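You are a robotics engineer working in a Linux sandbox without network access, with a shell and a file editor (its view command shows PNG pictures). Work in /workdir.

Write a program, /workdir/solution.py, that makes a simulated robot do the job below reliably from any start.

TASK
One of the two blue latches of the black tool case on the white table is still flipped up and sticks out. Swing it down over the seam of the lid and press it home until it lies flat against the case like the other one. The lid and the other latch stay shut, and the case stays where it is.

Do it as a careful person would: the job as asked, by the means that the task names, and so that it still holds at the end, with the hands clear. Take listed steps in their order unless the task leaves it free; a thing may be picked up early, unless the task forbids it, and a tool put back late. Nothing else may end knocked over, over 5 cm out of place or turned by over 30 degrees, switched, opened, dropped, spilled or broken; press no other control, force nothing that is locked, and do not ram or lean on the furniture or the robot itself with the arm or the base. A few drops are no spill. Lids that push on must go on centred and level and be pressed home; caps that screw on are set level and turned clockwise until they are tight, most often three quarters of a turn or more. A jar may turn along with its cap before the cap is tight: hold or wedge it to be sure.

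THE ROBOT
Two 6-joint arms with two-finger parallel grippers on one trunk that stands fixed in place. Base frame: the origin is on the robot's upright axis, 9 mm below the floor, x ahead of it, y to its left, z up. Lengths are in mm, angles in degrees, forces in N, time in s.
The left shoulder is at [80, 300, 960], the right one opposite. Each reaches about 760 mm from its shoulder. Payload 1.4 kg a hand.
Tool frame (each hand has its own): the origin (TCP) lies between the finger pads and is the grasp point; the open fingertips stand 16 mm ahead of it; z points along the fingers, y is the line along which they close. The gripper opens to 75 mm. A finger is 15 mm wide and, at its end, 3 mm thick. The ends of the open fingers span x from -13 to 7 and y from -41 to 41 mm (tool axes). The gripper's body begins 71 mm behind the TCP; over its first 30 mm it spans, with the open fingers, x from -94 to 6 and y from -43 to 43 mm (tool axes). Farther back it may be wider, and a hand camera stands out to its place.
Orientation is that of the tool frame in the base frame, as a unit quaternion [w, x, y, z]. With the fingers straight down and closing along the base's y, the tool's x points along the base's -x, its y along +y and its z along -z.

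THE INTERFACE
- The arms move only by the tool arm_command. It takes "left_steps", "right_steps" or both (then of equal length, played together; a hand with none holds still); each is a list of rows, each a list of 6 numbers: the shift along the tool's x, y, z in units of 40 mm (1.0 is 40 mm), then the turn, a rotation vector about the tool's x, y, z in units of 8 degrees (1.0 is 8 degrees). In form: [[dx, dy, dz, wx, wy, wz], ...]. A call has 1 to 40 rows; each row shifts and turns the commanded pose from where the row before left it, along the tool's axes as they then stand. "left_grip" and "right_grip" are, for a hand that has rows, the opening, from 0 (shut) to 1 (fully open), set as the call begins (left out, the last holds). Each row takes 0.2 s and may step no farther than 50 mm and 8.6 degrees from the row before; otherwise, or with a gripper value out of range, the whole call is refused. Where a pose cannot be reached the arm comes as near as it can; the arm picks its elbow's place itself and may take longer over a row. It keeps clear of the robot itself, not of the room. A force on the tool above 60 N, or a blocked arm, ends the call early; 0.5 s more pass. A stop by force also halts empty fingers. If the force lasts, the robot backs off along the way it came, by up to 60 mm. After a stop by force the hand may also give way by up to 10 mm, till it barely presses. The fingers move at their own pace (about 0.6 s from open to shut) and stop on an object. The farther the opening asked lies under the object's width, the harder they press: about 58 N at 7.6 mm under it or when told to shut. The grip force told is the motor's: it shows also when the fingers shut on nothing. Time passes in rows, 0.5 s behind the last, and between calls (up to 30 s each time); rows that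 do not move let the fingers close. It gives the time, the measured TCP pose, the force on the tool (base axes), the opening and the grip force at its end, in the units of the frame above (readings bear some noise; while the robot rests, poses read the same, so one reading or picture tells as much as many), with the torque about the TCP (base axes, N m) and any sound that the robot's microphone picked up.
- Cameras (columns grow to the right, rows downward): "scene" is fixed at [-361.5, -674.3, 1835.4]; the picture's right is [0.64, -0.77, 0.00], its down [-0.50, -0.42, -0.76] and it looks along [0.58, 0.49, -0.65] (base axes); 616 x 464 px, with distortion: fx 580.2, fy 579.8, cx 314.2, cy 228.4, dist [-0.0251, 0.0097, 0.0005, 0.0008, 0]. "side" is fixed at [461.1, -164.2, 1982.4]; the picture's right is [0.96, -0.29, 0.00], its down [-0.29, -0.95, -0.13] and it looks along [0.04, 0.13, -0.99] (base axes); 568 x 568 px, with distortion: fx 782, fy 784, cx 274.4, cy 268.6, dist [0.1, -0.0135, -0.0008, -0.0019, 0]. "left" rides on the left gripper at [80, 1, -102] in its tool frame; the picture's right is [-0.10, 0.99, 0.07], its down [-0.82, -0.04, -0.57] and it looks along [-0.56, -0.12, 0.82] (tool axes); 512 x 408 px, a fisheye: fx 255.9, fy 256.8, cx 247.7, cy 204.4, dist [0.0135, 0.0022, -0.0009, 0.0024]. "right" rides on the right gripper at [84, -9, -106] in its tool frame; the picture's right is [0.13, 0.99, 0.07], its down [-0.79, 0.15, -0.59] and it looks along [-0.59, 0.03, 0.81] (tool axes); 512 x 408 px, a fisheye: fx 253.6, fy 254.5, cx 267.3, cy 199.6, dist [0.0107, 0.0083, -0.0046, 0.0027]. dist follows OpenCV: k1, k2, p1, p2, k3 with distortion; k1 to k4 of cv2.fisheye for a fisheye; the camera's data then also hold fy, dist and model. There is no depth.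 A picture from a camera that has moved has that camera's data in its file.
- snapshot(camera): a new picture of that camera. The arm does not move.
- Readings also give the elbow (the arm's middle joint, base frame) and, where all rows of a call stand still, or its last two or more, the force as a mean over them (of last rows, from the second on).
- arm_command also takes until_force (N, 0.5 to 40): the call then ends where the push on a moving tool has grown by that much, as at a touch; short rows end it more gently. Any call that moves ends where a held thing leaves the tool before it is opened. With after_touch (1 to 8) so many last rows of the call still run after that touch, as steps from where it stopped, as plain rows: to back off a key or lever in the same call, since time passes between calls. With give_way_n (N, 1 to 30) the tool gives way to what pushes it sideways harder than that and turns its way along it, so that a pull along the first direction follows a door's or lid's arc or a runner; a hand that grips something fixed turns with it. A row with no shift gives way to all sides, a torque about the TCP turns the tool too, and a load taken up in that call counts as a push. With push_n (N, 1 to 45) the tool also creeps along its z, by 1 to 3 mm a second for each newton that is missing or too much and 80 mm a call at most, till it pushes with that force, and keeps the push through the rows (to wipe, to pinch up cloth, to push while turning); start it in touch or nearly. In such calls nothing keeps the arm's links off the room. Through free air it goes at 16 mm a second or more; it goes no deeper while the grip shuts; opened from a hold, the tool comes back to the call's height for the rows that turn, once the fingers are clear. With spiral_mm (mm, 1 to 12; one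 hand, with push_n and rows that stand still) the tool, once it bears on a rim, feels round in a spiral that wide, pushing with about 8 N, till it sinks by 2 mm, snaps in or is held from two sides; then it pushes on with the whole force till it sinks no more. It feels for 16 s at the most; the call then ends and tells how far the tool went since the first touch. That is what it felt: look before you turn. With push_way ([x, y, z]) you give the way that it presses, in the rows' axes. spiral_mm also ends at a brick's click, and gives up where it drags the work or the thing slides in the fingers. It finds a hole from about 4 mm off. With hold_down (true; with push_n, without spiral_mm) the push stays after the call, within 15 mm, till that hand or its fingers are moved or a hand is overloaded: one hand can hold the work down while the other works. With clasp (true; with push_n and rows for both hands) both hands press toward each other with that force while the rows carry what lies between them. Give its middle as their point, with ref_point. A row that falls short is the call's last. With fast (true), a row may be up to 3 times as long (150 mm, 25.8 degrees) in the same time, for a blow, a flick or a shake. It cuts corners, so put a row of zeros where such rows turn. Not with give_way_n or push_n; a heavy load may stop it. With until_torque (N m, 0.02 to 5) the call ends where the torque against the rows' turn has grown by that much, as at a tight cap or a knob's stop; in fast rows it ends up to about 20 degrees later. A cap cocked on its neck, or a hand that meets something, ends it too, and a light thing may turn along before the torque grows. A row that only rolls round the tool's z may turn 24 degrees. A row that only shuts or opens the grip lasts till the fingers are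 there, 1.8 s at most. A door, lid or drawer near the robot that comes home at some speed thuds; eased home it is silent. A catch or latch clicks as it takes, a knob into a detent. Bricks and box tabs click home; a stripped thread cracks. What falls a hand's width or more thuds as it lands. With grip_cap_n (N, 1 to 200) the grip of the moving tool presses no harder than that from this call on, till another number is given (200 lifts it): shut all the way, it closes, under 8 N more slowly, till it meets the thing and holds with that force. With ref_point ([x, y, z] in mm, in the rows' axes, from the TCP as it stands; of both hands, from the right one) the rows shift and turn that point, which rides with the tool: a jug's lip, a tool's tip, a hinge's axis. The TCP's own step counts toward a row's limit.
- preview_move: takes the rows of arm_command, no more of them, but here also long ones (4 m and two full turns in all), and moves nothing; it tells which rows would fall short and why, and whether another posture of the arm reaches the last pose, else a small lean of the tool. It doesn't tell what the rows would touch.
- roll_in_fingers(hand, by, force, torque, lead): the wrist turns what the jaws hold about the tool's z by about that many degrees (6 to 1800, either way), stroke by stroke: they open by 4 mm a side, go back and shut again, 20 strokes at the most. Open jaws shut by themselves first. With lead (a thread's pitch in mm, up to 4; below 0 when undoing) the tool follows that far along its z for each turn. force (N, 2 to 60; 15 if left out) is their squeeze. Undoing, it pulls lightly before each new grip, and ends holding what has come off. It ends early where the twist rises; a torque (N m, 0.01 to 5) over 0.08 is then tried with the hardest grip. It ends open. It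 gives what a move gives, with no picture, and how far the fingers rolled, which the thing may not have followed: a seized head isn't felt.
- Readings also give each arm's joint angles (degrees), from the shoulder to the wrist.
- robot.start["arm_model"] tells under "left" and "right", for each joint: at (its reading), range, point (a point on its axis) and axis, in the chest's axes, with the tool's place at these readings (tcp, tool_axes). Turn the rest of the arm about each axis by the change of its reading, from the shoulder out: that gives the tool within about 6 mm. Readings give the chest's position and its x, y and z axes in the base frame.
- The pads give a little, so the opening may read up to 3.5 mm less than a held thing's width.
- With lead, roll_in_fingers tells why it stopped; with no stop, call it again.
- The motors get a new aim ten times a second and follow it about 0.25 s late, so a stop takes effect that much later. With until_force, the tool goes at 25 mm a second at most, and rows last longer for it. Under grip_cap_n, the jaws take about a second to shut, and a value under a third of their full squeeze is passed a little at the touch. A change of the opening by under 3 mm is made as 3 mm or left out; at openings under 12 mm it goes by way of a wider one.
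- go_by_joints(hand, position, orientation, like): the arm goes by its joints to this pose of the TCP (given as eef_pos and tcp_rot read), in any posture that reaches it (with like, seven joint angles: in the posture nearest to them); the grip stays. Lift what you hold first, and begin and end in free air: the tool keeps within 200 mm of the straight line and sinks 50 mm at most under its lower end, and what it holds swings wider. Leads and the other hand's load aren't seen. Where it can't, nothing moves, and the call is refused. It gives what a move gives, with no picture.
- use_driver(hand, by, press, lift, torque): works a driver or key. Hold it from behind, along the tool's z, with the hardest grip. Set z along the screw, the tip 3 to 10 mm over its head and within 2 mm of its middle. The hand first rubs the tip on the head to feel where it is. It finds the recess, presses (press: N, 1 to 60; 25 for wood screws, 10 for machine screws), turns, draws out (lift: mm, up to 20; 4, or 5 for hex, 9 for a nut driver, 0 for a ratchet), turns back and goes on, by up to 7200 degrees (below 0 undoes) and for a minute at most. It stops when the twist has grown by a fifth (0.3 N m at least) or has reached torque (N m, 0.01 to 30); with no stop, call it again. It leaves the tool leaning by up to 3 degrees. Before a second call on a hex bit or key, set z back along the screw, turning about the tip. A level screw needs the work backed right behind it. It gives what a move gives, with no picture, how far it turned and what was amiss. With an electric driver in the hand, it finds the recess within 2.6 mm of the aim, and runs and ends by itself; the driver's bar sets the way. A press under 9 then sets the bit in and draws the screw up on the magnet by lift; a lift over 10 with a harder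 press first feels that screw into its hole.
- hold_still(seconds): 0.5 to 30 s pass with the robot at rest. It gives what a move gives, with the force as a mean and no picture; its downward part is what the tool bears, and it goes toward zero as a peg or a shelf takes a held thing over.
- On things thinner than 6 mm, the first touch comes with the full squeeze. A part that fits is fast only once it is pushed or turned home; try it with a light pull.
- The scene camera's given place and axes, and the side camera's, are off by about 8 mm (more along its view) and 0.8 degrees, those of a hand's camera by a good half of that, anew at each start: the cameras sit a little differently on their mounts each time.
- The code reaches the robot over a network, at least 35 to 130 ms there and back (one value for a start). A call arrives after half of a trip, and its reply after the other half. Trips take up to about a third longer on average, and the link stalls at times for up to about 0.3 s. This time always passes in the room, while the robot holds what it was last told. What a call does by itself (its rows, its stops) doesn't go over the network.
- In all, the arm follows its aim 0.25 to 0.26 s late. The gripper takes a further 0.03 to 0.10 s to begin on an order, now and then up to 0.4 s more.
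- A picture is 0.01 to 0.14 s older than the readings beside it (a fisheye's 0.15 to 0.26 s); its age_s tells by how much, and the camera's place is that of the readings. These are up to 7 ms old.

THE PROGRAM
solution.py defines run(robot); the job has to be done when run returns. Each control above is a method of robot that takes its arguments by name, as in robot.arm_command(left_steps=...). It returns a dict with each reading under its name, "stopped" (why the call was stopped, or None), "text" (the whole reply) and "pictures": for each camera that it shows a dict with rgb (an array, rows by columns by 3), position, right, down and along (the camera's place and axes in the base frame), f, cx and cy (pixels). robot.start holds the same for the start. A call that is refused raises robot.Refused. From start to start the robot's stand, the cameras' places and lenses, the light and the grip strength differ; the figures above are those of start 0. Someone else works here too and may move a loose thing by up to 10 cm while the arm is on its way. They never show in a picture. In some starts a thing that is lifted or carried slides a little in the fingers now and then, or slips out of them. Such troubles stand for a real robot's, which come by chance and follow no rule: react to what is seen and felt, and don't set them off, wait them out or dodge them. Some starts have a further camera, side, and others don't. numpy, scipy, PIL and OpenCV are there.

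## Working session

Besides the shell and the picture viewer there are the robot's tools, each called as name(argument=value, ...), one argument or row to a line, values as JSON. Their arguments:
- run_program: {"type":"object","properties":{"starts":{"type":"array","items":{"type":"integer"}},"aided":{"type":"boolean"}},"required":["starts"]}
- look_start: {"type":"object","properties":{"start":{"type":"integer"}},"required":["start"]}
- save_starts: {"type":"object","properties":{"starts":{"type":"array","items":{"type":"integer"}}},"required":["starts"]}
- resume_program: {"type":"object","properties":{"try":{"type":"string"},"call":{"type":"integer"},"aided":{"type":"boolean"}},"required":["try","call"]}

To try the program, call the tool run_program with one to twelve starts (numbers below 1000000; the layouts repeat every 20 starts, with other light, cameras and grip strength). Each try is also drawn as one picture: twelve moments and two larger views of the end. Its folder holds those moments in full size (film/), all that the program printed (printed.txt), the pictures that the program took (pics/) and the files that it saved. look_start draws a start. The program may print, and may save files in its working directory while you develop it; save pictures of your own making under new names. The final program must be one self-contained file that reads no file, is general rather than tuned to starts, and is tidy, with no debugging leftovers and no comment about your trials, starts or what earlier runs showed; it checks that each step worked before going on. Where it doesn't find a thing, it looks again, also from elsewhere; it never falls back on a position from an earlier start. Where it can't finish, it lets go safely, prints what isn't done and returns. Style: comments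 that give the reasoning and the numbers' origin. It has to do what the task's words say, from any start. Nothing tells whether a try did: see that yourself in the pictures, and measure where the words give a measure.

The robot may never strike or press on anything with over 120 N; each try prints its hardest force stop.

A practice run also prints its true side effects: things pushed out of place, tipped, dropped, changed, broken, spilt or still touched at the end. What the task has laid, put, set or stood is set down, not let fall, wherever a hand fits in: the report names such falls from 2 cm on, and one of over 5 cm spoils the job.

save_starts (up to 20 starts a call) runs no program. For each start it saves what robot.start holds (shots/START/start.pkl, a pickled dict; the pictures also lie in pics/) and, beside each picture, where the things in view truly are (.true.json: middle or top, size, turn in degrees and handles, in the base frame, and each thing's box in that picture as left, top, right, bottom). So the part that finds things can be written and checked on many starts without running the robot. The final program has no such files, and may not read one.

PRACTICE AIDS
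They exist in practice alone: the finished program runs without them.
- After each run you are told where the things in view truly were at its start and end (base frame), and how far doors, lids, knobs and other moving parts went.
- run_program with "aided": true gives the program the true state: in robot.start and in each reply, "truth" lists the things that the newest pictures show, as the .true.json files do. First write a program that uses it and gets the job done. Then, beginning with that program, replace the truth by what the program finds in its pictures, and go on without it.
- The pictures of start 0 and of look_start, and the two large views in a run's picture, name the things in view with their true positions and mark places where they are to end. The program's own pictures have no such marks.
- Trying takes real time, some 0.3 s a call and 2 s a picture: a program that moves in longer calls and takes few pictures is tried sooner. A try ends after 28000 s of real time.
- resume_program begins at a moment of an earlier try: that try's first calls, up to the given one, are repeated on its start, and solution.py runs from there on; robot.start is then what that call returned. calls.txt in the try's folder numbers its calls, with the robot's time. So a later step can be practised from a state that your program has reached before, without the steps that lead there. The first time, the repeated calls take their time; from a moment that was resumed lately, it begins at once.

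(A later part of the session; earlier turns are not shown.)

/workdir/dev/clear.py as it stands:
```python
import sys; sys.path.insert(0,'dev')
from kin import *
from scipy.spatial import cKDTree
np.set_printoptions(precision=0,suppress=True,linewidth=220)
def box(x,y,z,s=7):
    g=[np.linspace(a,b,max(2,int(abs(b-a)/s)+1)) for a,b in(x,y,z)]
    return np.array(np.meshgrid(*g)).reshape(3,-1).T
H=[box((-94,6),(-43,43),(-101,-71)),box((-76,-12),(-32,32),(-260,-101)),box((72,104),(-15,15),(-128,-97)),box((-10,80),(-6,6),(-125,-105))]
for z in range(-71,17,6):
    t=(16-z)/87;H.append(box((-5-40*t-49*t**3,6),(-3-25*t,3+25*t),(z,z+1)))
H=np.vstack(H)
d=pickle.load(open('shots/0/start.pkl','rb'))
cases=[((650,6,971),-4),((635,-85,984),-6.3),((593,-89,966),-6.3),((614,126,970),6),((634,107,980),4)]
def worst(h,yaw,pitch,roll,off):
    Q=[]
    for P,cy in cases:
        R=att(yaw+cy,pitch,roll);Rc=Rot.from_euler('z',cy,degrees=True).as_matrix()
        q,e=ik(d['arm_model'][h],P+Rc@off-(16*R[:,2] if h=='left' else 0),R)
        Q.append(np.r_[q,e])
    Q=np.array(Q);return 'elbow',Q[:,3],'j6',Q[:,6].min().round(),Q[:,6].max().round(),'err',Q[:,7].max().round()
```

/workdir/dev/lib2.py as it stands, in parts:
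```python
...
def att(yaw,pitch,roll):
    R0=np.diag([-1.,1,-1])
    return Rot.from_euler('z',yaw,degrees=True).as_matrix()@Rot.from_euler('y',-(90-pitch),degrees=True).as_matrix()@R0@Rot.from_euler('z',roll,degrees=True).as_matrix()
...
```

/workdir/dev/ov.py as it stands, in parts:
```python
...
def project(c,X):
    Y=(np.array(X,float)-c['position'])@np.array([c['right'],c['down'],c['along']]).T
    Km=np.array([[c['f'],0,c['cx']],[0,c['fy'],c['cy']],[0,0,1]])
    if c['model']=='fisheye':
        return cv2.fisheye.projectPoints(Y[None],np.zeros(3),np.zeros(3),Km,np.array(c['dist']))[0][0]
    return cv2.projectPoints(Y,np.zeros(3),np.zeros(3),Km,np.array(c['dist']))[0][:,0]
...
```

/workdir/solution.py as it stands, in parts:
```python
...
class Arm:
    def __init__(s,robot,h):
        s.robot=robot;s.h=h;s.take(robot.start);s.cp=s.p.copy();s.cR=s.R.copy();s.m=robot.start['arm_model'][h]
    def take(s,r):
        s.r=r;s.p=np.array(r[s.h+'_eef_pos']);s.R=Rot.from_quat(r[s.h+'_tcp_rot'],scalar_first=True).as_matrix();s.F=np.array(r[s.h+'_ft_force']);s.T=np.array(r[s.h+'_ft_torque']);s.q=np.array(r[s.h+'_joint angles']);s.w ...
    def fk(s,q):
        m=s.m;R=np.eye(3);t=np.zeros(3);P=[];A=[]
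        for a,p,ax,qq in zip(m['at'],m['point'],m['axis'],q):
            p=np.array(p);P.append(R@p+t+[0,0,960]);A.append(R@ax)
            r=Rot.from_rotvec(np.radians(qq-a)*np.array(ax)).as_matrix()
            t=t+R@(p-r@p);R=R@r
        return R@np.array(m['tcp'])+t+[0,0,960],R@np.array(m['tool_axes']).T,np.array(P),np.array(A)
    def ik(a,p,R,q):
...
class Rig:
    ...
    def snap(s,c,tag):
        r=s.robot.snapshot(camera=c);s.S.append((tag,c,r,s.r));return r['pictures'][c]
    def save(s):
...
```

View /workdir/dev/z.png

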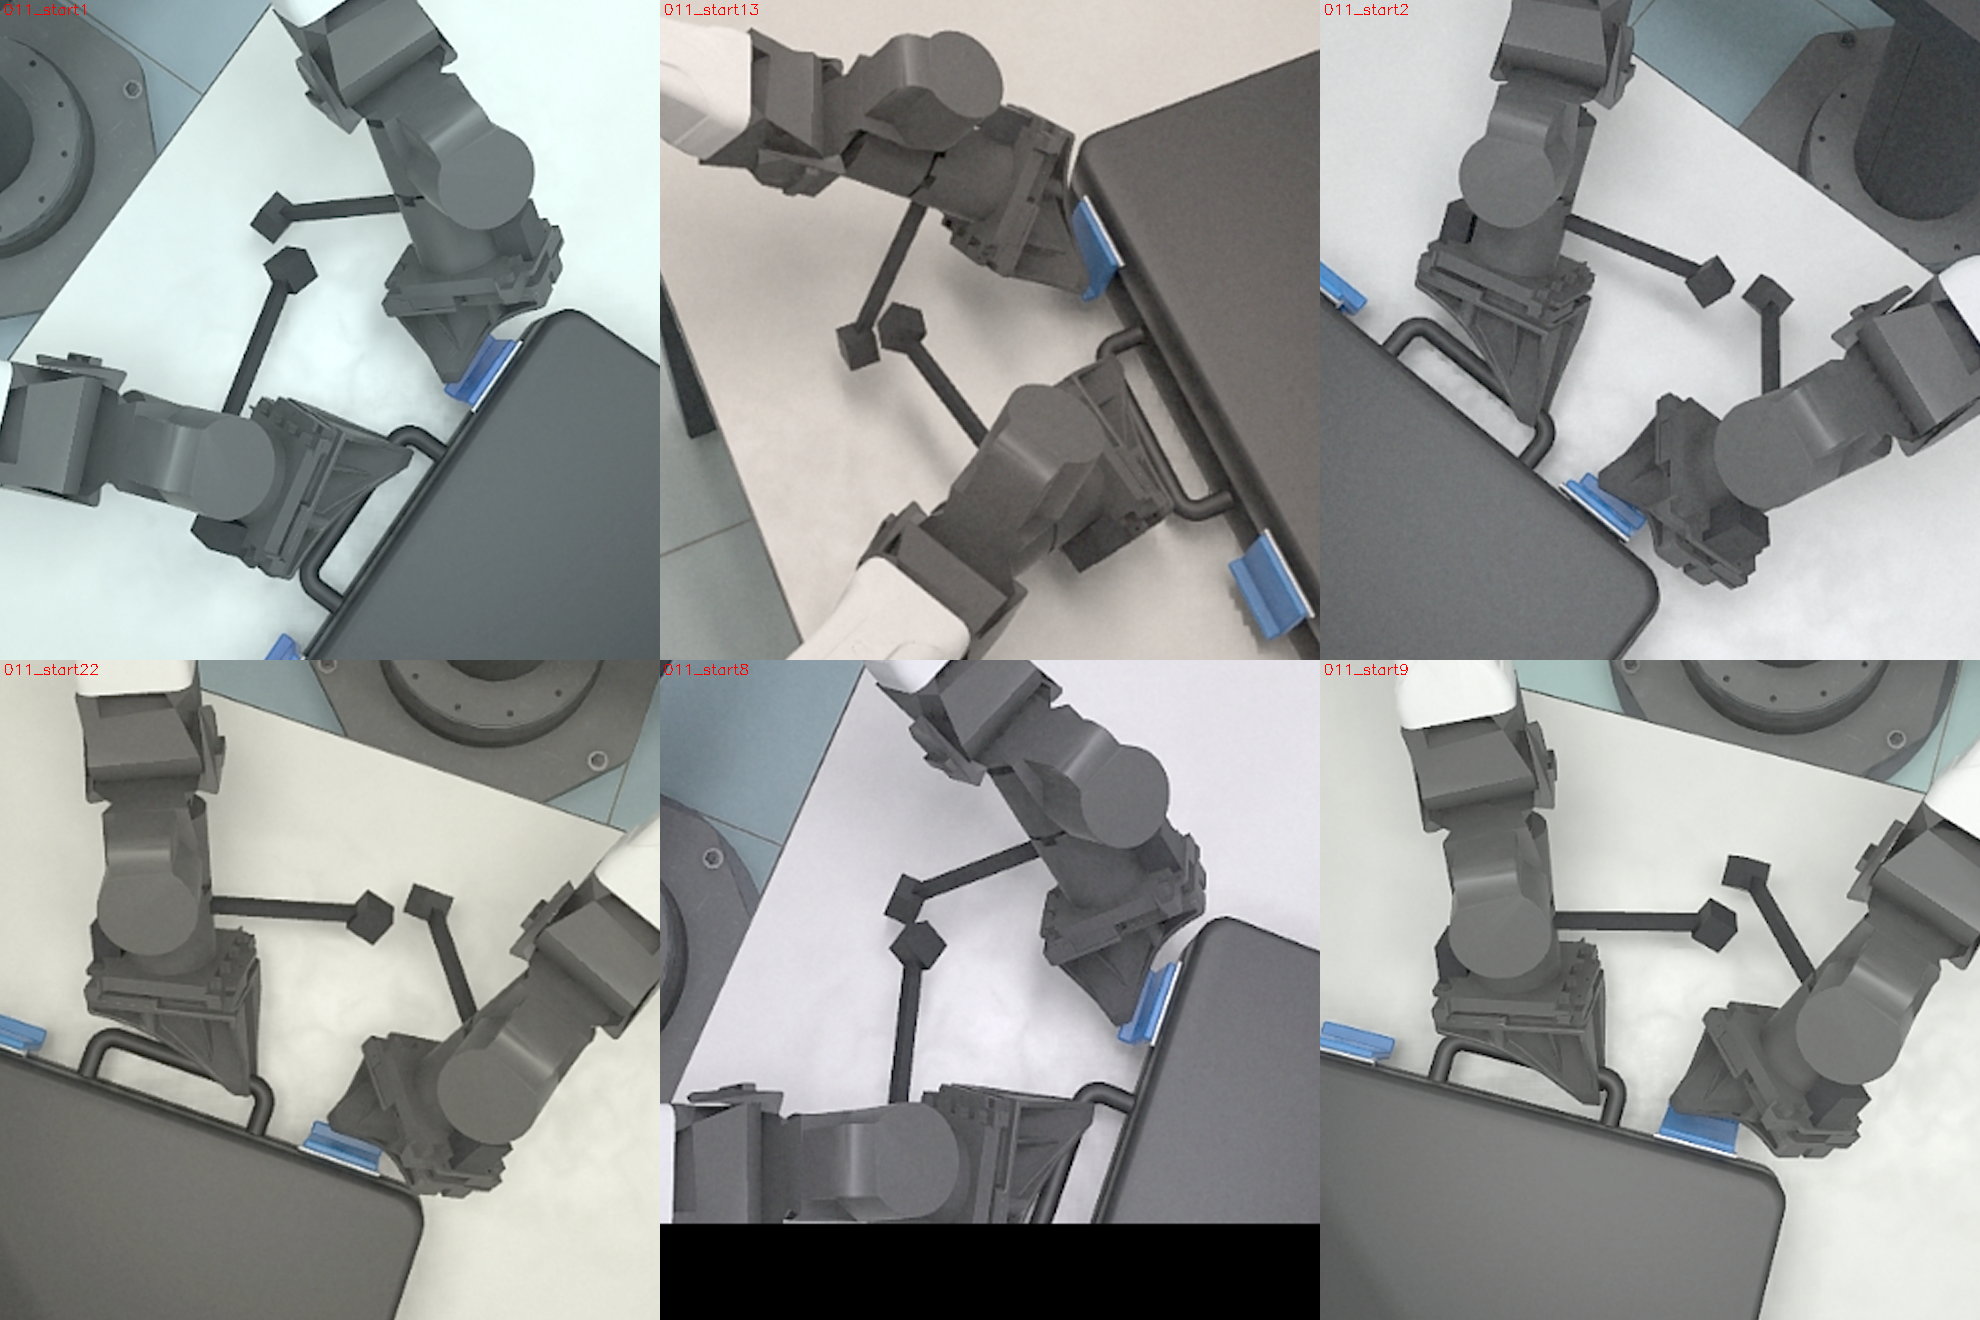

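```bash
cd /workdir; cat > dev/clear5.py <<'EOF'
import sys; sys.path.insert(0,'dev')
from clear import box,worst,att,Rot,np,cKDTree
np.set_printoptions(precision=0,suppress=True,linewidth=220)
cube=box((-11,11),(-11,11),(-22,0),4)@Rot.from_euler('y',-37,degrees=True).as_matrix().T+[82,0,-105]
H=[box((-94,6),(-43,43),(-101,-71)),box((-76,-12),(-32,32),(-260,-101)),cube,np.vstack([box((x,x+1),(-5,5),(-5,5))+[0,0,-114-(88-x)*.3] for x in range(-10,88,5)])]
for z in range(-71,17,6):
    t=(16-z)/87;H.append(box((-5-55*t-30*t**2,6),(-3-22*t,3+22*t),(z,z+1)))
H=np.vstack(H)
def dbox(A,lo,hi): return np.linalg.norm(np.maximum(0,np.maximum(np.array(lo)-A,A-np.array(hi))),axis=1).min()
far=H[:,2]<-40
path=[(-85,15,58),(-60,0,47),(-34,-13,35),(-34,-13,15),(-33,-13,-2),(-29,-13,-18),(-18,-13,-32),(-7,-13,-42)]
ex=[1,1,1,1,1,.7,.35,0]
def ratt(yaw,pitch,sg):
    z=att(yaw,pitch,0)[:,2];y=np.cross(z,[0,sg,0]);y/=np.linalg.norm(y);return np.c_[np.cross(y,z),y,z]
for r in[(18,34,80),(22,35,78),(22,35,84),(22,37,82),(20,36,84)]:
    B=(H@att(*r).T+[-25,-80,-45])[far];t=cKDTree(B)
    print(r,'perp roll',np.degrees(Rot.from_matrix(att(*r[:2],0).T@ratt(*r[:2],1)).magnitude()).round(),'table,handle,case',np.array([B[:,2].min()+75,dbox(B,(-33,-186,-51),(3,-110,-39)),dbox(B,(3,-305,-75),(300,65,14))]),worst('right',*r,[-25,-80,-45]))
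    for l in[(-28,30,-52),(-31,30,-52),(-31,30,-48),(-33,29,-52)]:
        A=((H-[0,0,16])@att(*l).T)[far]+path[-1]
        print('   ',l,np.array([A[:,2].min()+75,dbox(A,(3,-305,-75),(300,60,12))]),np.array([t.query(((H-[0,0,16])@att(l[0]-9*e,*l[1:]).T)[far]+p)[0].min() for p,e in zip(path,ex)]),worst('left',l[0]-9,*l[1:],path[2])[1])
EOF
python dev/clear5.py
```

```text
(18, 34, 80) perp roll 100.0 table,handle,case [34. 15. 31.] ('elbow', array([ 92., 104., 118.,  80.,  77.]), 'j6', np.float64(79.0), np.float64(83.0), 'err', np.float64(0.0))
    (-28, 30, -52) [34. 19.] [91. 73. 43. 33. 26. 16. 10. 10.] [65. 46. 69. 94. 84.]
    (-31, 30, -52) [34. 16.] [93. 76. 46. 36. 30. 21. 15. 16.] [63. 43. 67. 92. 82.]
    (-31, 30, -48) [31. 15.] [93. 76. 46. 36. 32. 25. 22. 22.] [62. 42. 67. 92. 82.]
    (-33, 29, -52) [32. 14.] [93. 77. 48. 37. 33. 26. 21. 22.] [63. 44. 68. 93. 82.]
(22, 35, 78) perp roll 103.0 table,handle,case [35. 14. 26.] ('elbow', array([ 90., 101., 115.,  77.,  74.]), 'j6', np.float64(74.0), np.float64(79.0), 'err', np.float64(0.0))
    (-28, 30, -52) [34. 19.] [99. 75. 47. 35. 28. 21. 17. 17.] [65. 46. 69. 94. 84.]
    (-31, 30, -52) [34. 16.] [101.  79.  51.  39.  34.  28.  24.  23.] [63. 43. 67. 92. 82.]
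    (-31, 30, -48) [31. 15.] [101.  79.  51.  40.  37.  33.  30.  30.] [62. 42. 67. 92. 82.]
    (-33, 29, -52) [32. 14.] [102.  81.  53.  42.  38.  33.  30.  29.] [63. 44. 68. 93. 82.]
(22, 35, 84) perp roll 103.0 table,handle,case [35. 12. 28.] ('elbow', array([ 91., 103., 116.,  79.,  76.]), 'j6', np.float64(80.0), np.float64(84.0), 'err', np.float64(0.0))
    (-28, 30, -52) [34. 19.] [90. 73. 42. 33. 29. 21. 20. 20.] [65. 46. 69. 94. 84.]
    (-31, 30, -52) [34. 16.] [91. 76. 46. 37. 34. 27. 25. 25.] [63. 43. 67. 92. 82.]
    (-31, 30, -48) [31. 15.] [91. 76. 46. 39. 38. 32. 31. 31.] [62. 42. 67. 92. 82.]
    (-33, 29, -52) [32. 14.] [92. 78. 48. 40. 38. 32. 31. 31.] [63. 44. 68. 93. 82.]
(22, 37, 82) perp roll 104.0 table,handle,case [38. 13. 25.] ('elbow', array([ 88., 100., 114.,  76.,  72.]), 'j6', np.float64(77.0), np.float64(83.0), 'err', np.float64(0.0))
    (-28, 30, -52) [34. 19.] [89. 73. 42. 33. 29. 22. 21. 21.] [65. 46. 69. 94. 84.]
    (-31, 30, -52) [34. 16.] [91. 76. 46. 37. 35. 28. 27. 27.] [63. 43. 67. 92. 82.]
    (-31, 30, -48) [31. 15.] [91. 76. 46. 39. 38. 34. 33. 32.] [62. 42. 67. 92. 82.]
    (-33, 29, -52) [32. 14.] [92. 78. 48. 40. 39. 33. 32. 32.] [63. 44. 68. 93. 82.]
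(20, 36, 84) perp roll 102.0 table,handle,case [37. 14. 29.] ('elbow', array([ 90., 102., 116.,  78.,  75.]), 'j6', np.float64(81.0), np.float64(86.0), 'err', np.float64(0.0))
    (-28, 30, -52) [34. 19.] [84. 72. 41. 33. 27. 20. 17. 18.] [65. 46. 69. 94. 84.]
    (-31, 30, -52) [34. 16.] [86. 75. 45. 36. 32. 25. 23. 23.] [63. 43. 67. 92. 82.]
    (-31, 30, -48) [31. 15.] [86. 75. 45. 38. 35. 30. 29. 29.] [62. 42. 67. 92. 82.]
    (-33, 29, -52) [32. 14.] [87. 76. 46. 38. 36. 30. 28. 29.] [63. 44. 68. 93. 82.]
```

```bash
cd /workdir; sed -i 's/^for r in\[.*/for r in[(18,34,100),(22,35,103),(24,36,105),(22,32,102),(24,38,105)]:/; s/for l in\[.*/for l in[(-28,30,-52),(-31,30,-50),(-31,30,-44),(-29,30,-40)]:/' dev/clear5.py; python dev/clear5.py
```

```text
(18, 34, 100) perp roll 100.0 table,handle,case [21. 16. 39.] ('elbow', array([ 96., 108., 121.,  85.,  82.]), 'j6', np.float64(99.0), np.float64(103.0), 'err', np.float64(0.0))
    (-28, 30, -52) [34. 19.] [64. 53. 41. 35. 35. 30. 28. 27.] [65. 46. 69. 94. 84.]
    (-31, 30, -50) [32. 15.] [65. 55. 44. 38. 39. 31. 29. 29.] [62. 42. 67. 92. 82.]
    (-31, 30, -44) [27. 15.] [64. 53. 44. 41. 35. 26. 25. 25.] [61. 41. 66. 92. 81.]
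    (-29, 30, -40) [24. 17.] [62. 51. 42. 41. 31. 22. 20. 20.] [63. 42. 66. 92. 82.]
(22, 35, 103) perp roll 103.0 table,handle,case [19. 12. 33.] ('elbow', array([ 95., 106., 120.,  83.,  80.]), 'j6', np.float64(99.0), np.float64(104.0), 'err', np.float64(0.0))
    (-28, 30, -52) [34. 19.] [65. 54. 42. 37. 39. 31. 30. 30.] [65. 46. 69. 94. 84.]
    (-31, 30, -50) [32. 15.] [66. 55. 45. 41. 39. 32. 32. 33.] [62. 42. 67. 92. 82.]
    (-31, 30, -44) [27. 15.] [65. 53. 46. 45. 35. 28. 29. 30.] [61. 41. 66. 92. 81.]
    (-29, 30, -40) [24. 17.] [63. 51. 46. 41. 31. 24. 24. 25.] [63. 42. 66. 92. 82.]
(24, 36, 105) perp roll 105.0 table,handle,case [18. 11. 30.] ('elbow', array([ 94., 105., 118.,  82.,  79.]), 'j6', np.float64(99.0), np.float64(104.0), 'err', np.float64(0.0))
    (-28, 30, -52) [34. 19.] [65. 53. 42. 40. 37. 30. 31. 31.] [65. 46. 69. 94. 84.]
    (-31, 30, -50) [32. 15.] [66. 54. 46. 45. 38. 32. 33. 35.] [62. 42. 67. 92. 82.]
    (-31, 30, -44) [27. 15.] [65. 53. 49. 43. 34. 28. 30. 32.] [61. 41. 66. 92. 81.]
    (-29, 30, -40) [24. 17.] [63. 50. 48. 38. 30. 24. 26. 27.] [63. 42. 66. 92. 82.]
(22, 32, 102) perp roll 102.0 table,handle,case [15. 12. 35.] ('elbow', array([ 98., 109., 122.,  86.,  84.]), 'j6', np.float64(98.0), np.float64(103.0), 'err', np.float64(0.0))
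    (-28, 30, -52) [34. 19.] [70. 61. 42. 34. 35. 34. 33. 33.] [65. 46. 69. 94. 84.]
    (-31, 30, -50) [32. 15.] [72. 62. 45. 39. 40. 38. 37. 38.] [62. 42. 67. 92. 82.]
    (-31, 30, -44) [27. 15.] [70. 61. 46. 43. 42. 34. 34. 34.] [61. 41. 66. 92. 81.]
    (-29, 30, -40) [24. 17.] [68. 58. 45. 44. 38. 29. 29. 29.] [63. 42. 66. 92. 82.]
(24, 38, 105) perp roll 105.0 table,handle,case [22. 12. 28.] ('elbow', array([ 92., 103., 117.,  79.,  76.]), 'j6', np.float64(99.0), np.float64(104.0), 'err', np.float64(0.0))
    (-28, 30, -52) [34. 19.] [62. 49. 43. 42. 33. 27. 28. 29.] [65. 46. 69. 94. 84.]
    (-31, 30, -50) [32. 15.] [63. 50. 47. 43. 35. 29. 31. 32.] [62. 42. 67. 92. 82.]
    (-31, 30, -44) [27. 15.] [62. 49. 49. 38. 31. 26. 28. 30.] [61. 41. 66. 92. 81.]
    (-29, 30, -40) [24. 17.] [61. 46. 49. 34. 26. 21. 24. 26.] [63. 42. 66. 92. 82.]
```

```bash
cd /workdir; cat > dev/core.py <<'EOF'
"""Shut the open latch of the tool case.

The case stands loose and slides under less force than the catch needs, so the
job takes both hands: the holder grips the carrying handle, and the presser
swings the latch down with shut fingers and presses it until it clicks.

A hand truly lies up to 2 cm from where it is read. So each hand finds the latch
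with its own camera, which shares that error, and goes by its own estimate.

Lengths are in mm, angles in degrees, forces in N. The case frame has its origin
midway between the two latch hinges, x into the case, y to the left and z up.
"""
import itertools
from dataclasses import dataclass, replace

import cv2
import numpy as np
from scipy.optimize import least_squares
from scipy.spatial.transform import Rotation

SIDE = {"left": 1, "right": -1}
OTHER = {"left": "right", "right": "left"}

# The make of the case, measured in pictures of it.
HINGE_Y = 120.0
BAR_X, BAR_Z = -26.0, -45.0  # axis of the 12 mm handle bar, 30 mm over the table
# A latch is a plate and a lip: opposite corners of each, in the axes of latch_axes.
LATCH_BOXES = np.array([[[-1, -24, 0], [48.5, 24, 5]], [[45, -24, 0], [48.5, 24, 13.5]]])
LATCH_MIDDLE = (27, 0, 5)
LATCH_RADIUS = 32.0  # half the diagonal, a little foreshortened

# Places and attitudes (yaw, pitch, roll) are those for an open left latch and are
# mirrored for the right one. The fingers dip enough to keep the grippers off the
# table and no more, for reach; yaw and roll keep the two hand cameras 30 mm apart.
HOLD_ATTITUDE = (20, 34, 101)  # closes square to the bar
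PRESS_ATTITUDE = (-28, 30, -54)
SWING_ATTITUDE = (-36, 30, -54)  # wider while one camera passes the other
# Push and pull twist the case by their distance, so they are set close together.
GRIP_Y = 40.0  # the bar is straight up to 48
PRESS_INSET = 13.0  # from the middle of the latch toward the handle
BAR_OPENING = 0.48  # 36 mm: the lower finger just clears the table
FINGERTIP = np.array([-3.0, 0, 16])  # of the shut fingers, in tool axes
TCP = np.zeros(3)

# Left hand's (position, attitude) in the base frame for a view of the table. The
# fingers point over the work, or they would hide it.
LOOKOUTS = [((430, 150, 1110), (-10, 40, 0)),
            ((380, 150, 1160), (-25, 40, 0)),
            ((420, 380, 1110), (10, 40, 0))]
CLEAR_Z = 1020.0  # over table and case, and still in reach with the fingers down

# Joint stiffness in N m/rad from shoulder to wrist, fitted to the sag under load.
STIFFNESS = np.array([80, 80, 80, 80, 10, 10, 10.0])
MAX_STRAIN = 25.0  # a joint some 28 degrees off its aim stops the call as blocked
PUSHES = (5, 8, 11, 14, 17, 20, 23, 26, 30, 34, 38)
ATTEMPTS = 4


class Setback(Exception):
    """A step did not work; the message says how."""


def turn(axis, degrees):
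    return Rotation.from_euler(axis, degrees, degrees=True).as_matrix()


def unit(v):
    return v / np.linalg.norm(v, axis=-1, keepdims=True)


def attitude(side, yaw, pitch, roll):
    """Tool axes for fingers that head along yaw and dip by pitch; side -1 mirrors."""
    return (turn("z", side * yaw) @ turn("y", pitch - 90) @ np.diag([-1.0, 1, -1])
            @ turn("z", side * roll))


def latch_axes(angle):
    """Columns: hinge to lip, along the hinge, out of the face; angle 0 is shut."""
    s, c = np.sin(np.radians(angle)), np.cos(np.radians(angle))
    return np.array([[-s, 0, -c], [0, 1, 0], [-c, 0, s]])


def on_latch(angle, point, side=1):
    """A point of a latch, in the case frame."""
    return latch_axes(angle) @ point + [0, side * HINGE_Y, 0]


@dataclass
class Case:
    """The case as one hand's camera places it in the base frame."""
    origin: np.ndarray
    yaw: float
    latch: str  # the one to be shut
    angle: float  # how far that one stands out
    tilt: tuple = (0.0, 0.0)  # the hand's true lean off its reading, about x and y
    misfit: float = 0.0  # pixels

    def point(self, xyz):
        return self.origin + turn("z", self.yaw) @ xyz

    def latch_angle(self, name):
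        return self.angle if name == self.latch else 0.0

    def latch_middle(self, name):
        return self.point(on_latch(self.latch_angle(name), LATCH_MIDDLE, SIDE[name]))

    def pose(self, xyz, angles, tool_point=TCP):
        """The hand pose that puts tool_point at xyz, mirrored for the right latch."""
        side = SIDE[self.latch]
        axes = turn("z", self.yaw) @ attitude(side, *angles)
        return self.point(np.multiply(xyz, [1, side, 1])) - axes @ tool_point, axes


# ---------------------------------------------------------------- seeing

def pixel_rays(picture, pixels):
    """Unit rays through the pixels, in base axes."""
    lens = np.array([[picture["f"], 0, picture["cx"]],
                     [0, picture.get("fy", picture["f"]), picture["cy"]], [0, 0, 1]])
    model = cv2.fisheye if picture.get("model") == "fisheye" else cv2
    dist = np.array(picture.get("dist", np.zeros(4)), float)
    xy = model.undistortPoints(pixels[:, None].astype(float), lens, dist)[:, 0]
    axes = np.array([picture["right"], picture["down"], picture["along"]])
    return unit(np.c_[xy, np.ones(len(xy))] @ axes)


def blue_outlines(picture):
    """For each strongly blue patch, the rays along its edge."""
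    red, green, blue = cv2.split(cv2.GaussianBlur(picture["rgb"].astype(np.float32), (0, 0), 0.7))
    excess = blue - red
    # The latches are far more saturated than a blue floor or a colour cast.
    core = (excess > 35) & (excess > 0.5 * blue) & (blue - green > 0.15 * excess)
    core = cv2.morphologyEx(core.astype(np.uint8), cv2.MORPH_OPEN, np.ones((3, 3), np.uint8))
    # The edge is put at half the blueness found next to it, whatever the light.
    share = np.maximum(cv2.blur(core.astype(np.float32), (7, 7)), 1e-3)
    level = cv2.blur(excess * core, (7, 7)) / share
    mask = cv2.dilate(core, np.ones((5, 5), np.uint8)) & (excess > 0.5 * level)
    outlines = []
    for contour in cv2.findContours(mask, cv2.RETR_EXTERNAL, cv2.CHAIN_APPROX_NONE)[0]:
        edge = contour[:, 0]
        edge = edge[((edge > 1) & (edge < np.array(mask.shape[::-1]) - 2)).all(axis=1)]
        if cv2.contourArea(contour) > 80 and len(edge) > 30:
            outlines.append(pixel_rays(picture, edge[::max(1, len(edge) // 80)]))
    return outlines


def box_gaps(eye, rays, low, high):
    """Angle in radians by which each ray misses a box; below 0 where it hits.

    A line and a box can only be parted along the line crossed with a box edge.
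    """
    offset, half = eye - (low + high) / 2, (high - low) / 2
    i, j = [1, 2, 0], [2, 0, 1]
    a, b = rays[:, i], rays[:, j]
    gaps = abs(offset[i] * b - offset[j] * a) - half[i] * abs(b) - half[j] * abs(a)
    return (gaps / np.hypot(a, b)).max(axis=1) / np.linalg.norm(offset)


class View:
    """A picture from a hand's camera, and the case's model fitted to it."""

    BLEED = 0.5  # pixels by which blur spreads the blue past the true edge
    MAX_MISFIT = 1.0  # pixels; a latch in plain view fits to about 0.4

    def __init__(self, picture, tcp):
        self.eye = np.array(picture["position"], float)
        self.focal = picture["f"]
        self.tcp = tcp
        self.outlines = blue_outlines(picture)

    def gaps(self, case, name, rays):
        """Pixels by which the rays lie outside the outline of the model's latch."""
        lean = turn("xy", case.tilt)
        eye = self.tcp + lean @ (self.eye - self.tcp) - case.point([0, SIDE[name] * HINGE_Y, 0])
        axes = turn("z", case.yaw) @ latch_axes(case.latch_angle(name))
        gaps = [box_gaps(eye @ axes, rays @ lean.T @ axes, *box) for box in LATCH_BOXES]
        return self.focal * np.min(gaps, axis=0) - self.BLEED

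    def fit(self, guess, seen, spread):
        """Fit the model to the outlines in seen, which are keyed by latch.

        spread tells how far the guess's yaw, latch angle and tilt may be off.
        """
        shifts = []
        for name, rays in seen.items():  # begin on the lines of sight
            sight, middle = unit(rays.mean(axis=0)), guess.latch_middle(name) - self.eye
            shifts.append(sight * (sight @ middle) - middle)
        first = np.r_[guess.origin + np.mean(shifts, axis=0), guess.yaw, guess.angle, guess.tilt]
        scale = np.r_[100, 100, 100, spread, spread[-1]]

        def model(x):
            v = first + scale * x
            return Case(v[:3], v[3], guess.latch, v[4], tuple(v[5:]))

        def residuals(x, slack):  # Cauchy's loss, as part of a latch may be hidden
            gaps = np.concatenate([self.gaps(model(x), *item) for item in seen.items()])
            return np.r_[0.5 * np.sign(gaps) * np.sqrt(np.log1p((gaps / slack) ** 2)), x]

        x = np.zeros(7)
        for slack in (10, 3, 1):
            x = least_squares(residuals, x, args=(slack,), ftol=1e-4, max_nfev=30).x
        case = model(x)
        case.misfit = max(np.percentile(abs(self.gaps(case, *item)), 75) for item in seen.items())
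        return case

    def search(self, latches):
        """Every way in which two blue patches make a case that faces the robot."""
        places = []
        for rays in self.outlines:  # a rough distance follows from the size
            sight = unit(rays.mean(axis=0))
            size = np.linalg.norm(rays - sight, axis=1).max()
            places.append((self.eye + sight * LATCH_RADIUS / size, rays))
        fits = []
        for (left, left_rays), (right, right_rays) in itertools.permutations(places, 2):
            dx, dy, dz = left - right
            if dy < abs(dx) * 0.7 or abs(dz) > 100 or abs(np.hypot(dx, dy) - 2 * HINGE_Y) > 80:
                continue
            for latch, angle in itertools.product(latches, (90, 50, 5)):
                guess = Case((left + right) / 2, np.degrees(np.arctan2(-dx, dy)), latch, angle)
                fits.append(self.fit(guess, {"left": left_rays, "right": right_rays}, (15, 20, 3)))
        return [case for case in fits if case.misfit < self.MAX_MISFIT]

    def refit(self, guess, spread, within):
        """The case by its open latch alone, which has to lie near the guess."""
        expected = guess.latch_middle(guess.latch)
        fits = [self.fit(guess, {guess.latch: rays}, spread) for rays in self.outlines
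                if unit(rays.mean(axis=0)) @ unit(expected - self.eye) > np.cos(np.radians(25))]
        fits = [case for case in fits if case.misfit < self.MAX_MISFIT
                and np.linalg.norm(case.latch_middle(case.latch) - expected) < within]
        if not fits:
            raise Setback("the latch is not where it was last seen")
        return min(fits, key=lambda case: case.misfit)


# ---------------------------------------------------------------- moving

def angle_between(a, b):
    return np.degrees(Rotation.from_matrix(a.T @ b).magnitude())


class Arm:
    """One arm's readings and its aim, the commanded pose that the rows shift."""

    def __init__(self, name, start):
        self.name = name
        self.model = start["arm_model"][name]
        self.read(start)
        self.aim = self.pose

    def read(self, reply):
        w, x, y, z = reply[self.name + "_tcp_rot"]
        self.pose = (np.array(reply[self.name + "_eef_pos"], float),
                     Rotation.from_quat([x, y, z, w]).as_matrix())
        self.joints = np.array(reply[self.name + "_joint angles"], float)
        self.width = reply[self.name + "_width"]

    def point(self, tool_point=TCP):
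        return self.pose[0] + self.pose[1] @ tool_point

    def rows_to(self, pose, count):
        """Move the aim straight to the pose and give the rows that do so."""
        position, axes = self.aim
        shift = (pose[0] - position) / count
        spin = Rotation.from_matrix(axes.T @ pose[1]).as_rotvec() / count
        self.aim = pose
        return [np.r_[shift @ axes @ Rotation.from_rotvec(spin * i).as_matrix() / 40,
                      np.degrees(spin) / 8].tolist() for i in range(count)]

    def chain(self, joints):
        """TCP, tool axes and each joint's point and axis, from the upright chest."""
        model, rotation, shift, points, axes = self.model, np.eye(3), np.zeros(3), [], []
        for now, at, point, axis in zip(joints, model["at"], model["point"], model["axis"]):
            points.append(rotation @ point + shift)
            axes.append(rotation @ axis)
            step = Rotation.from_rotvec(np.radians(now - at) * np.array(axis))
            rotation = rotation @ step.as_matrix()
            shift = points[-1] - rotation @ point
        return (rotation @ model["tcp"] + shift, rotation @ np.transpose(model["tool_axes"]),
                np.array(points), np.array(axes))

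    def straining(self, pose, tool_point, force, down, twist=0.0):
        """The aim at which a hand held at pose exerts a force and an upright twist.

        The joints are springs, the wrist's much the softest: a plain push past the
        contact would fold the wrist and skid. So each joint is aimed off by just its
        own share of the load. The downward force yields if that strains one too far.
        """
        tcp, tool, points, axes = self.chain(self.joints)
        levers = np.cross(axes, tcp + tool @ tool_point - points) / 1000
        for weight in np.linspace(down, 0, 11):
            strain = np.degrees((levers @ (force - [0, 0, weight]) + axes[:, 2] * twist) / STIFFNESS)
            if abs(strain).max() <= MAX_STRAIN:
                break
        strain *= MAX_STRAIN / max(abs(strain).max(), MAX_STRAIN)
        aim_tcp, aim_tool = self.chain(self.joints + strain)[:2]
        return pose[0] + aim_tcp - tcp, aim_tool @ tool.T @ pose[1]


class Hands:
    """Both arms, moved together."""

    def __init__(self, robot):
        self.robot = robot
        self.arms = {name: Arm(name, robot.start) for name in SIDE}
        self.clicked = False

    def listen(self, reply):
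        self.clicked |= "click" in str(reply.get("heard"))
        return reply

    def view(self, name):
        picture = self.listen(self.robot.snapshot(camera=name))["pictures"][name]
        return View(picture, self.arms[name].point())

    def move(self, *stages, step=30.0, grips=None, rest=0):
        """Go through stages of {hand: pose} at step mm a row; true if nothing cut it short."""
        rows = {name: [] for name in stages[0]}
        for stage in stages:
            count = 1
            for name, pose in stage.items():
                aim = self.arms[name].aim
                # A degree swings the wrist, 240 mm behind the TCP, by about 4 mm.
                way = max(np.linalg.norm(pose[0] - aim[0]), 4 * angle_between(aim[1], pose[1]))
                count = max(count, int(np.ceil(way / step)))
            for name, pose in stage.items():
                rows[name] += self.arms[name].rows_to(pose, count)
        rows = {name + "_steps": steps + [[0.0] * 6] * rest for name, steps in rows.items()}
        grips = {name + "_grip": opening for name, opening in (grips or {}).items()}
        for i in range(0, max(map(len, rows.values())), 40):
            part = {key: steps[i:i + 40] for key, steps in rows.items()}
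            reply = self.listen(self.robot.arm_command(**part, **grips))
            cut_short = False
            for name, arm in self.arms.items():
                arm.read(reply)
                if reply["stopped"] or name + " hand out of reach" in reply["text"]:
                    arm.aim, cut_short = arm.pose, True  # the robot has dropped its aim
            if cut_short:
                return False
        return True

    def go(self, *stages, **options):
        if not self.move(*stages, **options):
            raise Setback("an arm was stopped or could not reach")


# ---------------------------------------------------------------- the job

def rise(hands):
    """Straight up first: a hand may hang lower than the table, just off its edge."""
    poses = {}
    for name, arm in hands.arms.items():
        (x, y, z), axes = arm.pose
        poses[name] = (np.array([x - 10, y, max(z, CLEAR_Z)]), axes)
    hands.go(poses, grips={"left": 0, "right": 0})


def find_case(hands, latches):
    """Look with both hands, from one place after another, until one sees both latches."""
    for position, angles in LOOKOUTS:
        hands.go({name: (np.multiply(position, [1.0, side, 1]), attitude(side, *angles))
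                  for name, side in SIDE.items()}, rest=1)
        fits = [case for name in SIDE for case in hands.view(name).search(latches)]
        if fits:
            return min(fits, key=lambda case: case.misfit)
    raise Setback("the case was not found")


class Attempt:
    """One go at the latch, from the first approach to the hands' retreat."""

    def __init__(self, hands, case):
        self.hands = hands
        self.presser, self.holder = case.latch, OTHER[case.latch]
        self.seen = {name: replace(case, tilt=(0.0, 0.0)) for name in SIDE}

    def tip_at(self, xyz, angles=SWING_ATTITUDE):
        return {self.presser: self.seen[self.presser].pose(xyz, angles, FINGERTIP)}

    def before_bar(self, back, up, aside=0.0):
        """The holder drawn back along its fingers from the grip on the bar."""
        position, axes = self.seen[self.holder].pose([BAR_X, GRIP_Y + aside, BAR_Z + up], HOLD_ATTITUDE)
        return {self.holder: (position - back * axes[:, 2], axes)}

    def stand_off(self):
        """Both hands 100 mm clear of the case, which is twice a first estimate's error."""
        return {**self.tip_at([-150, HINGE_Y + 70, 100]), **self.before_bar(160, 40, 25)}

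    def look(self, name, spread, within):
        self.seen[name] = self.hands.view(name).refit(self.seen[name], spread, within)

    def approach(self):
        self.hands.go(self.stand_off(), grips={self.presser: 0, self.holder: BAR_OPENING}, rest=1)
        for name in SIDE:
            self.look(name, (6, 2, 3), within=70)

    def grip_handle(self):
        hands, arm = self.hands, self.hands.arms[self.holder]
        hands.go(self.before_bar(90, 20, 25), step=20, rest=1)
        self.look(self.holder, (2, 1, 1.5), within=25)
        hands.go(self.before_bar(40, 6), step=12, rest=1)
        self.look(self.holder, (0.7, 0.5, 0.5), within=15)
        # The hand trails its aim by much the same all along a straight way.
        position, axes = self.before_bar(0, 2)[self.holder]
        hands.go({self.holder: (position + arm.aim[0] - arm.pose[0], axes)}, step=8)
        hands.go({self.holder: arm.pose}, grips={self.holder: 0}, rest=5)
        if not 8 < arm.width < 19:
            raise Setback("the fingers missed the handle")

    def swing_latch(self):
        """Lead the latch round its hinge with the fingertip, down to its catch."""
        self.hands.go(self.tip_at([-75, HINGE_Y + 15, 50]), step=20, rest=1)
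        self.look(self.presser, (2, 1, 1.5), within=25)
        case = self.seen[self.presser]
        # The tip rides 30 to 37 mm from the hinge: well out, yet short of the lip at 45.
        path = [self.tip_at(on_latch(case.angle, [30, -PRESS_INSET, 35]))]
        for share in np.linspace(0, 1, 5):
            angles = np.add(SWING_ATTITUDE, share * np.subtract(PRESS_ATTITUDE, SWING_ATTITUDE))
            point = on_latch(case.angle * (1 - share), [30 + 7 * share, -PRESS_INSET, 7])
            path.append(self.tip_at(point, angles))
        self.hands.go(*path, step=6)

    def tip_in_case(self):
        case = self.seen[self.presser]
        tip = self.hands.arms[self.presser].point(FINGERTIP)
        return (tip - case.origin) @ turn("z", case.yaw) * [1, SIDE[case.latch], 1]

    def press_home(self):
        """Push harder step by step, against the holder's pull, until the catch clicks."""
        hands = self.hands
        presser, holder = hands.arms[self.presser], hands.arms[self.holder]
        inward = turn("z", np.mean([case.yaw for case in self.seen.values()]))[:, 0]
        at_ease = {self.holder: holder.pose}
        try:
            for push in PUSHES:
                x, _, z = self.tip_in_case()
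                at_ease.update(self.tip_at([x, HINGE_Y - PRESS_INSET, z], PRESS_ATTITUDE))
                twist = SIDE[self.presser] * min(0.025 * push, 0.6)
                hands.go({self.presser: presser.straining(at_ease[self.presser], FINGERTIP,
                                                          push * inward, min(push, 28)),
                          self.holder: holder.straining(at_ease[self.holder], TCP,
                                                        (3 - push) * inward, 0.5 * push, twist)},
                         step=9)
                if hands.clicked:
                    return
            raise Setback("the catch did not click")
        finally:
            hands.move(at_ease, step=18)

    def retreat(self):
        """Open, draw both hands back along their fingers, then stand off."""
        hands = self.hands
        hands.move({self.holder: hands.arms[self.holder].aim}, grips={self.holder: BAR_OPENING}, rest=3)
        hands.move({name: (arm.aim[0] - 60 * arm.aim[1][:, 2], arm.aim[1])
                    for name, arm in hands.arms.items()}, step=12)
        hands.move(self.stand_off())

    def carry_out(self):
        self.approach()
        try:
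            self.grip_handle()
            self.swing_latch()
            self.press_home()
        finally:
            self.retreat()


def run(robot):
    hands = Hands(robot)
    latches = list(SIDE)
    rise(hands)
    for _ in range(ATTEMPTS):
        try:
            case = find_case(hands, latches)
            latches = [case.latch]
            if hands.clicked and case.angle < 6:
                print("Done: the latch clicked home and lies flat.")
                return
            Attempt(hands, case).carry_out()
        except (Setback, robot.Refused) as trouble:
            print("Setback:", trouble)
    print("Not done: the latch is not shut for sure.")
EOF
cat > dev/wrap.py <<'EOF'


# ======== development wrapper
import pickle,time
np.set_printoptions(precision=1,suppress=True,linewidth=220)
_run=run
VERB=globals().get('VERB',1)
class Spy:
    def __init__(s,robot):
        s.robot=robot;s.start=robot.start;s.Refused=robot.Refused;s.r=robot.start;s.S=[];s.L=[];s.T0=s.T();s.att=None
    def T(s):
        t=[t for t in s.r.get('truth',[]) if 'left' in t['name']]
        return t[0] if t else None
    def tr(s):
        t=s.T()
        if not t: return ''
        s.T0=s.T0 or t
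        y=lambda t:np.degrees(np.arctan2(-t['axis'][0],t['axis'][1]))
        return np.r_[t['now'],np.subtract(t['pivot'],s.T0['pivot'])[:2],y(t)-y(s.T0)]
    def arm_command(s,**k):
        import inspect
        s.r=r=s.robot.arm_command(**k);s.L.append(r)
        s.where=[f.function for f in inspect.stack(0) if f.function not in('arm_command','move','go','_move')][0]
        e=[l for l in r['text'].split('\n') if not l.startswith(('left_','right_','chest','time','left joints','right joints','stops so','heard: click'))]
        if e: print('  !!',s.where,e)
        return r
    def snapshot(s,camera):
        r=s.robot.snapshot(camera=camera);s.S.append((s.where,camera,r,s.r));return r
def run(robot):
    spy=Spy(robot)
    def desc(c):
        t=spy.T()
        return '%s %s yaw %.1f ang %.1f tilt %s mis %.2f'%(c.latch,c.point([0,120,0])-(t['pivot'] if t else 0),c.yaw,c.angle,np.array(c.tilt),c.misfit)
    l0=Attempt.look
    def look(s,name,*a,**k):
        spy.att=s;old=s.seen[name];l0(s,name,*a,**k)
        if VERB: print(' look',name,desc(s.seen[name]),'moved %.1f'%np.linalg.norm(old.latch_middle(old.latch)-s.seen[name].latch_middle(old.latch)))
    Attempt.look=look
    m0=Hands.move
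    rec=[]
    def _move(h,*a,**k):
        ok=m0(h,*a,**k);A=spy.att
        if A and (spy.where in('press_home',) or k.get('rest')==5 or k.get('step')==6):
            c=A.seen[A.holder];b=h.arms[A.holder]
            line=' '.join(map(str,(' ',spy.where,'tip',A.tip_in_case(),np.array(spy.r[A.presser+'_ft_force']),'hold',(b.point()-c.origin)@turn('z',c.yaw),np.array(spy.r[A.holder+'_ft_force']),b.width,spy.tr(),spy.r.get('heard',''))))
            rec.append(line)
            if VERB or spy.r.get('heard') or k.get('step')==6: print(line,len(rec)-2)
            if k.get('step')==6 or spy.r.get('heard'): spy.snapshot('left');spy.snapshot('right')
        return ok
    Hands.move=_move
    global find_case
    f0=find_case
    def find_case(*a):
        c=f0(*a);print('found',desc(c));return c
    try: _run(spy)
    finally:
        pickle.dump((spy.L,robot.start,spy.S),open('log.pkl','wb'))
        Attempt.look=l0;Hands.move=m0;find_case=f0
EOF
cat dev/core.py dev/wrap.py > solution.py; python -c "import solution"
```

```text
(no output)
```

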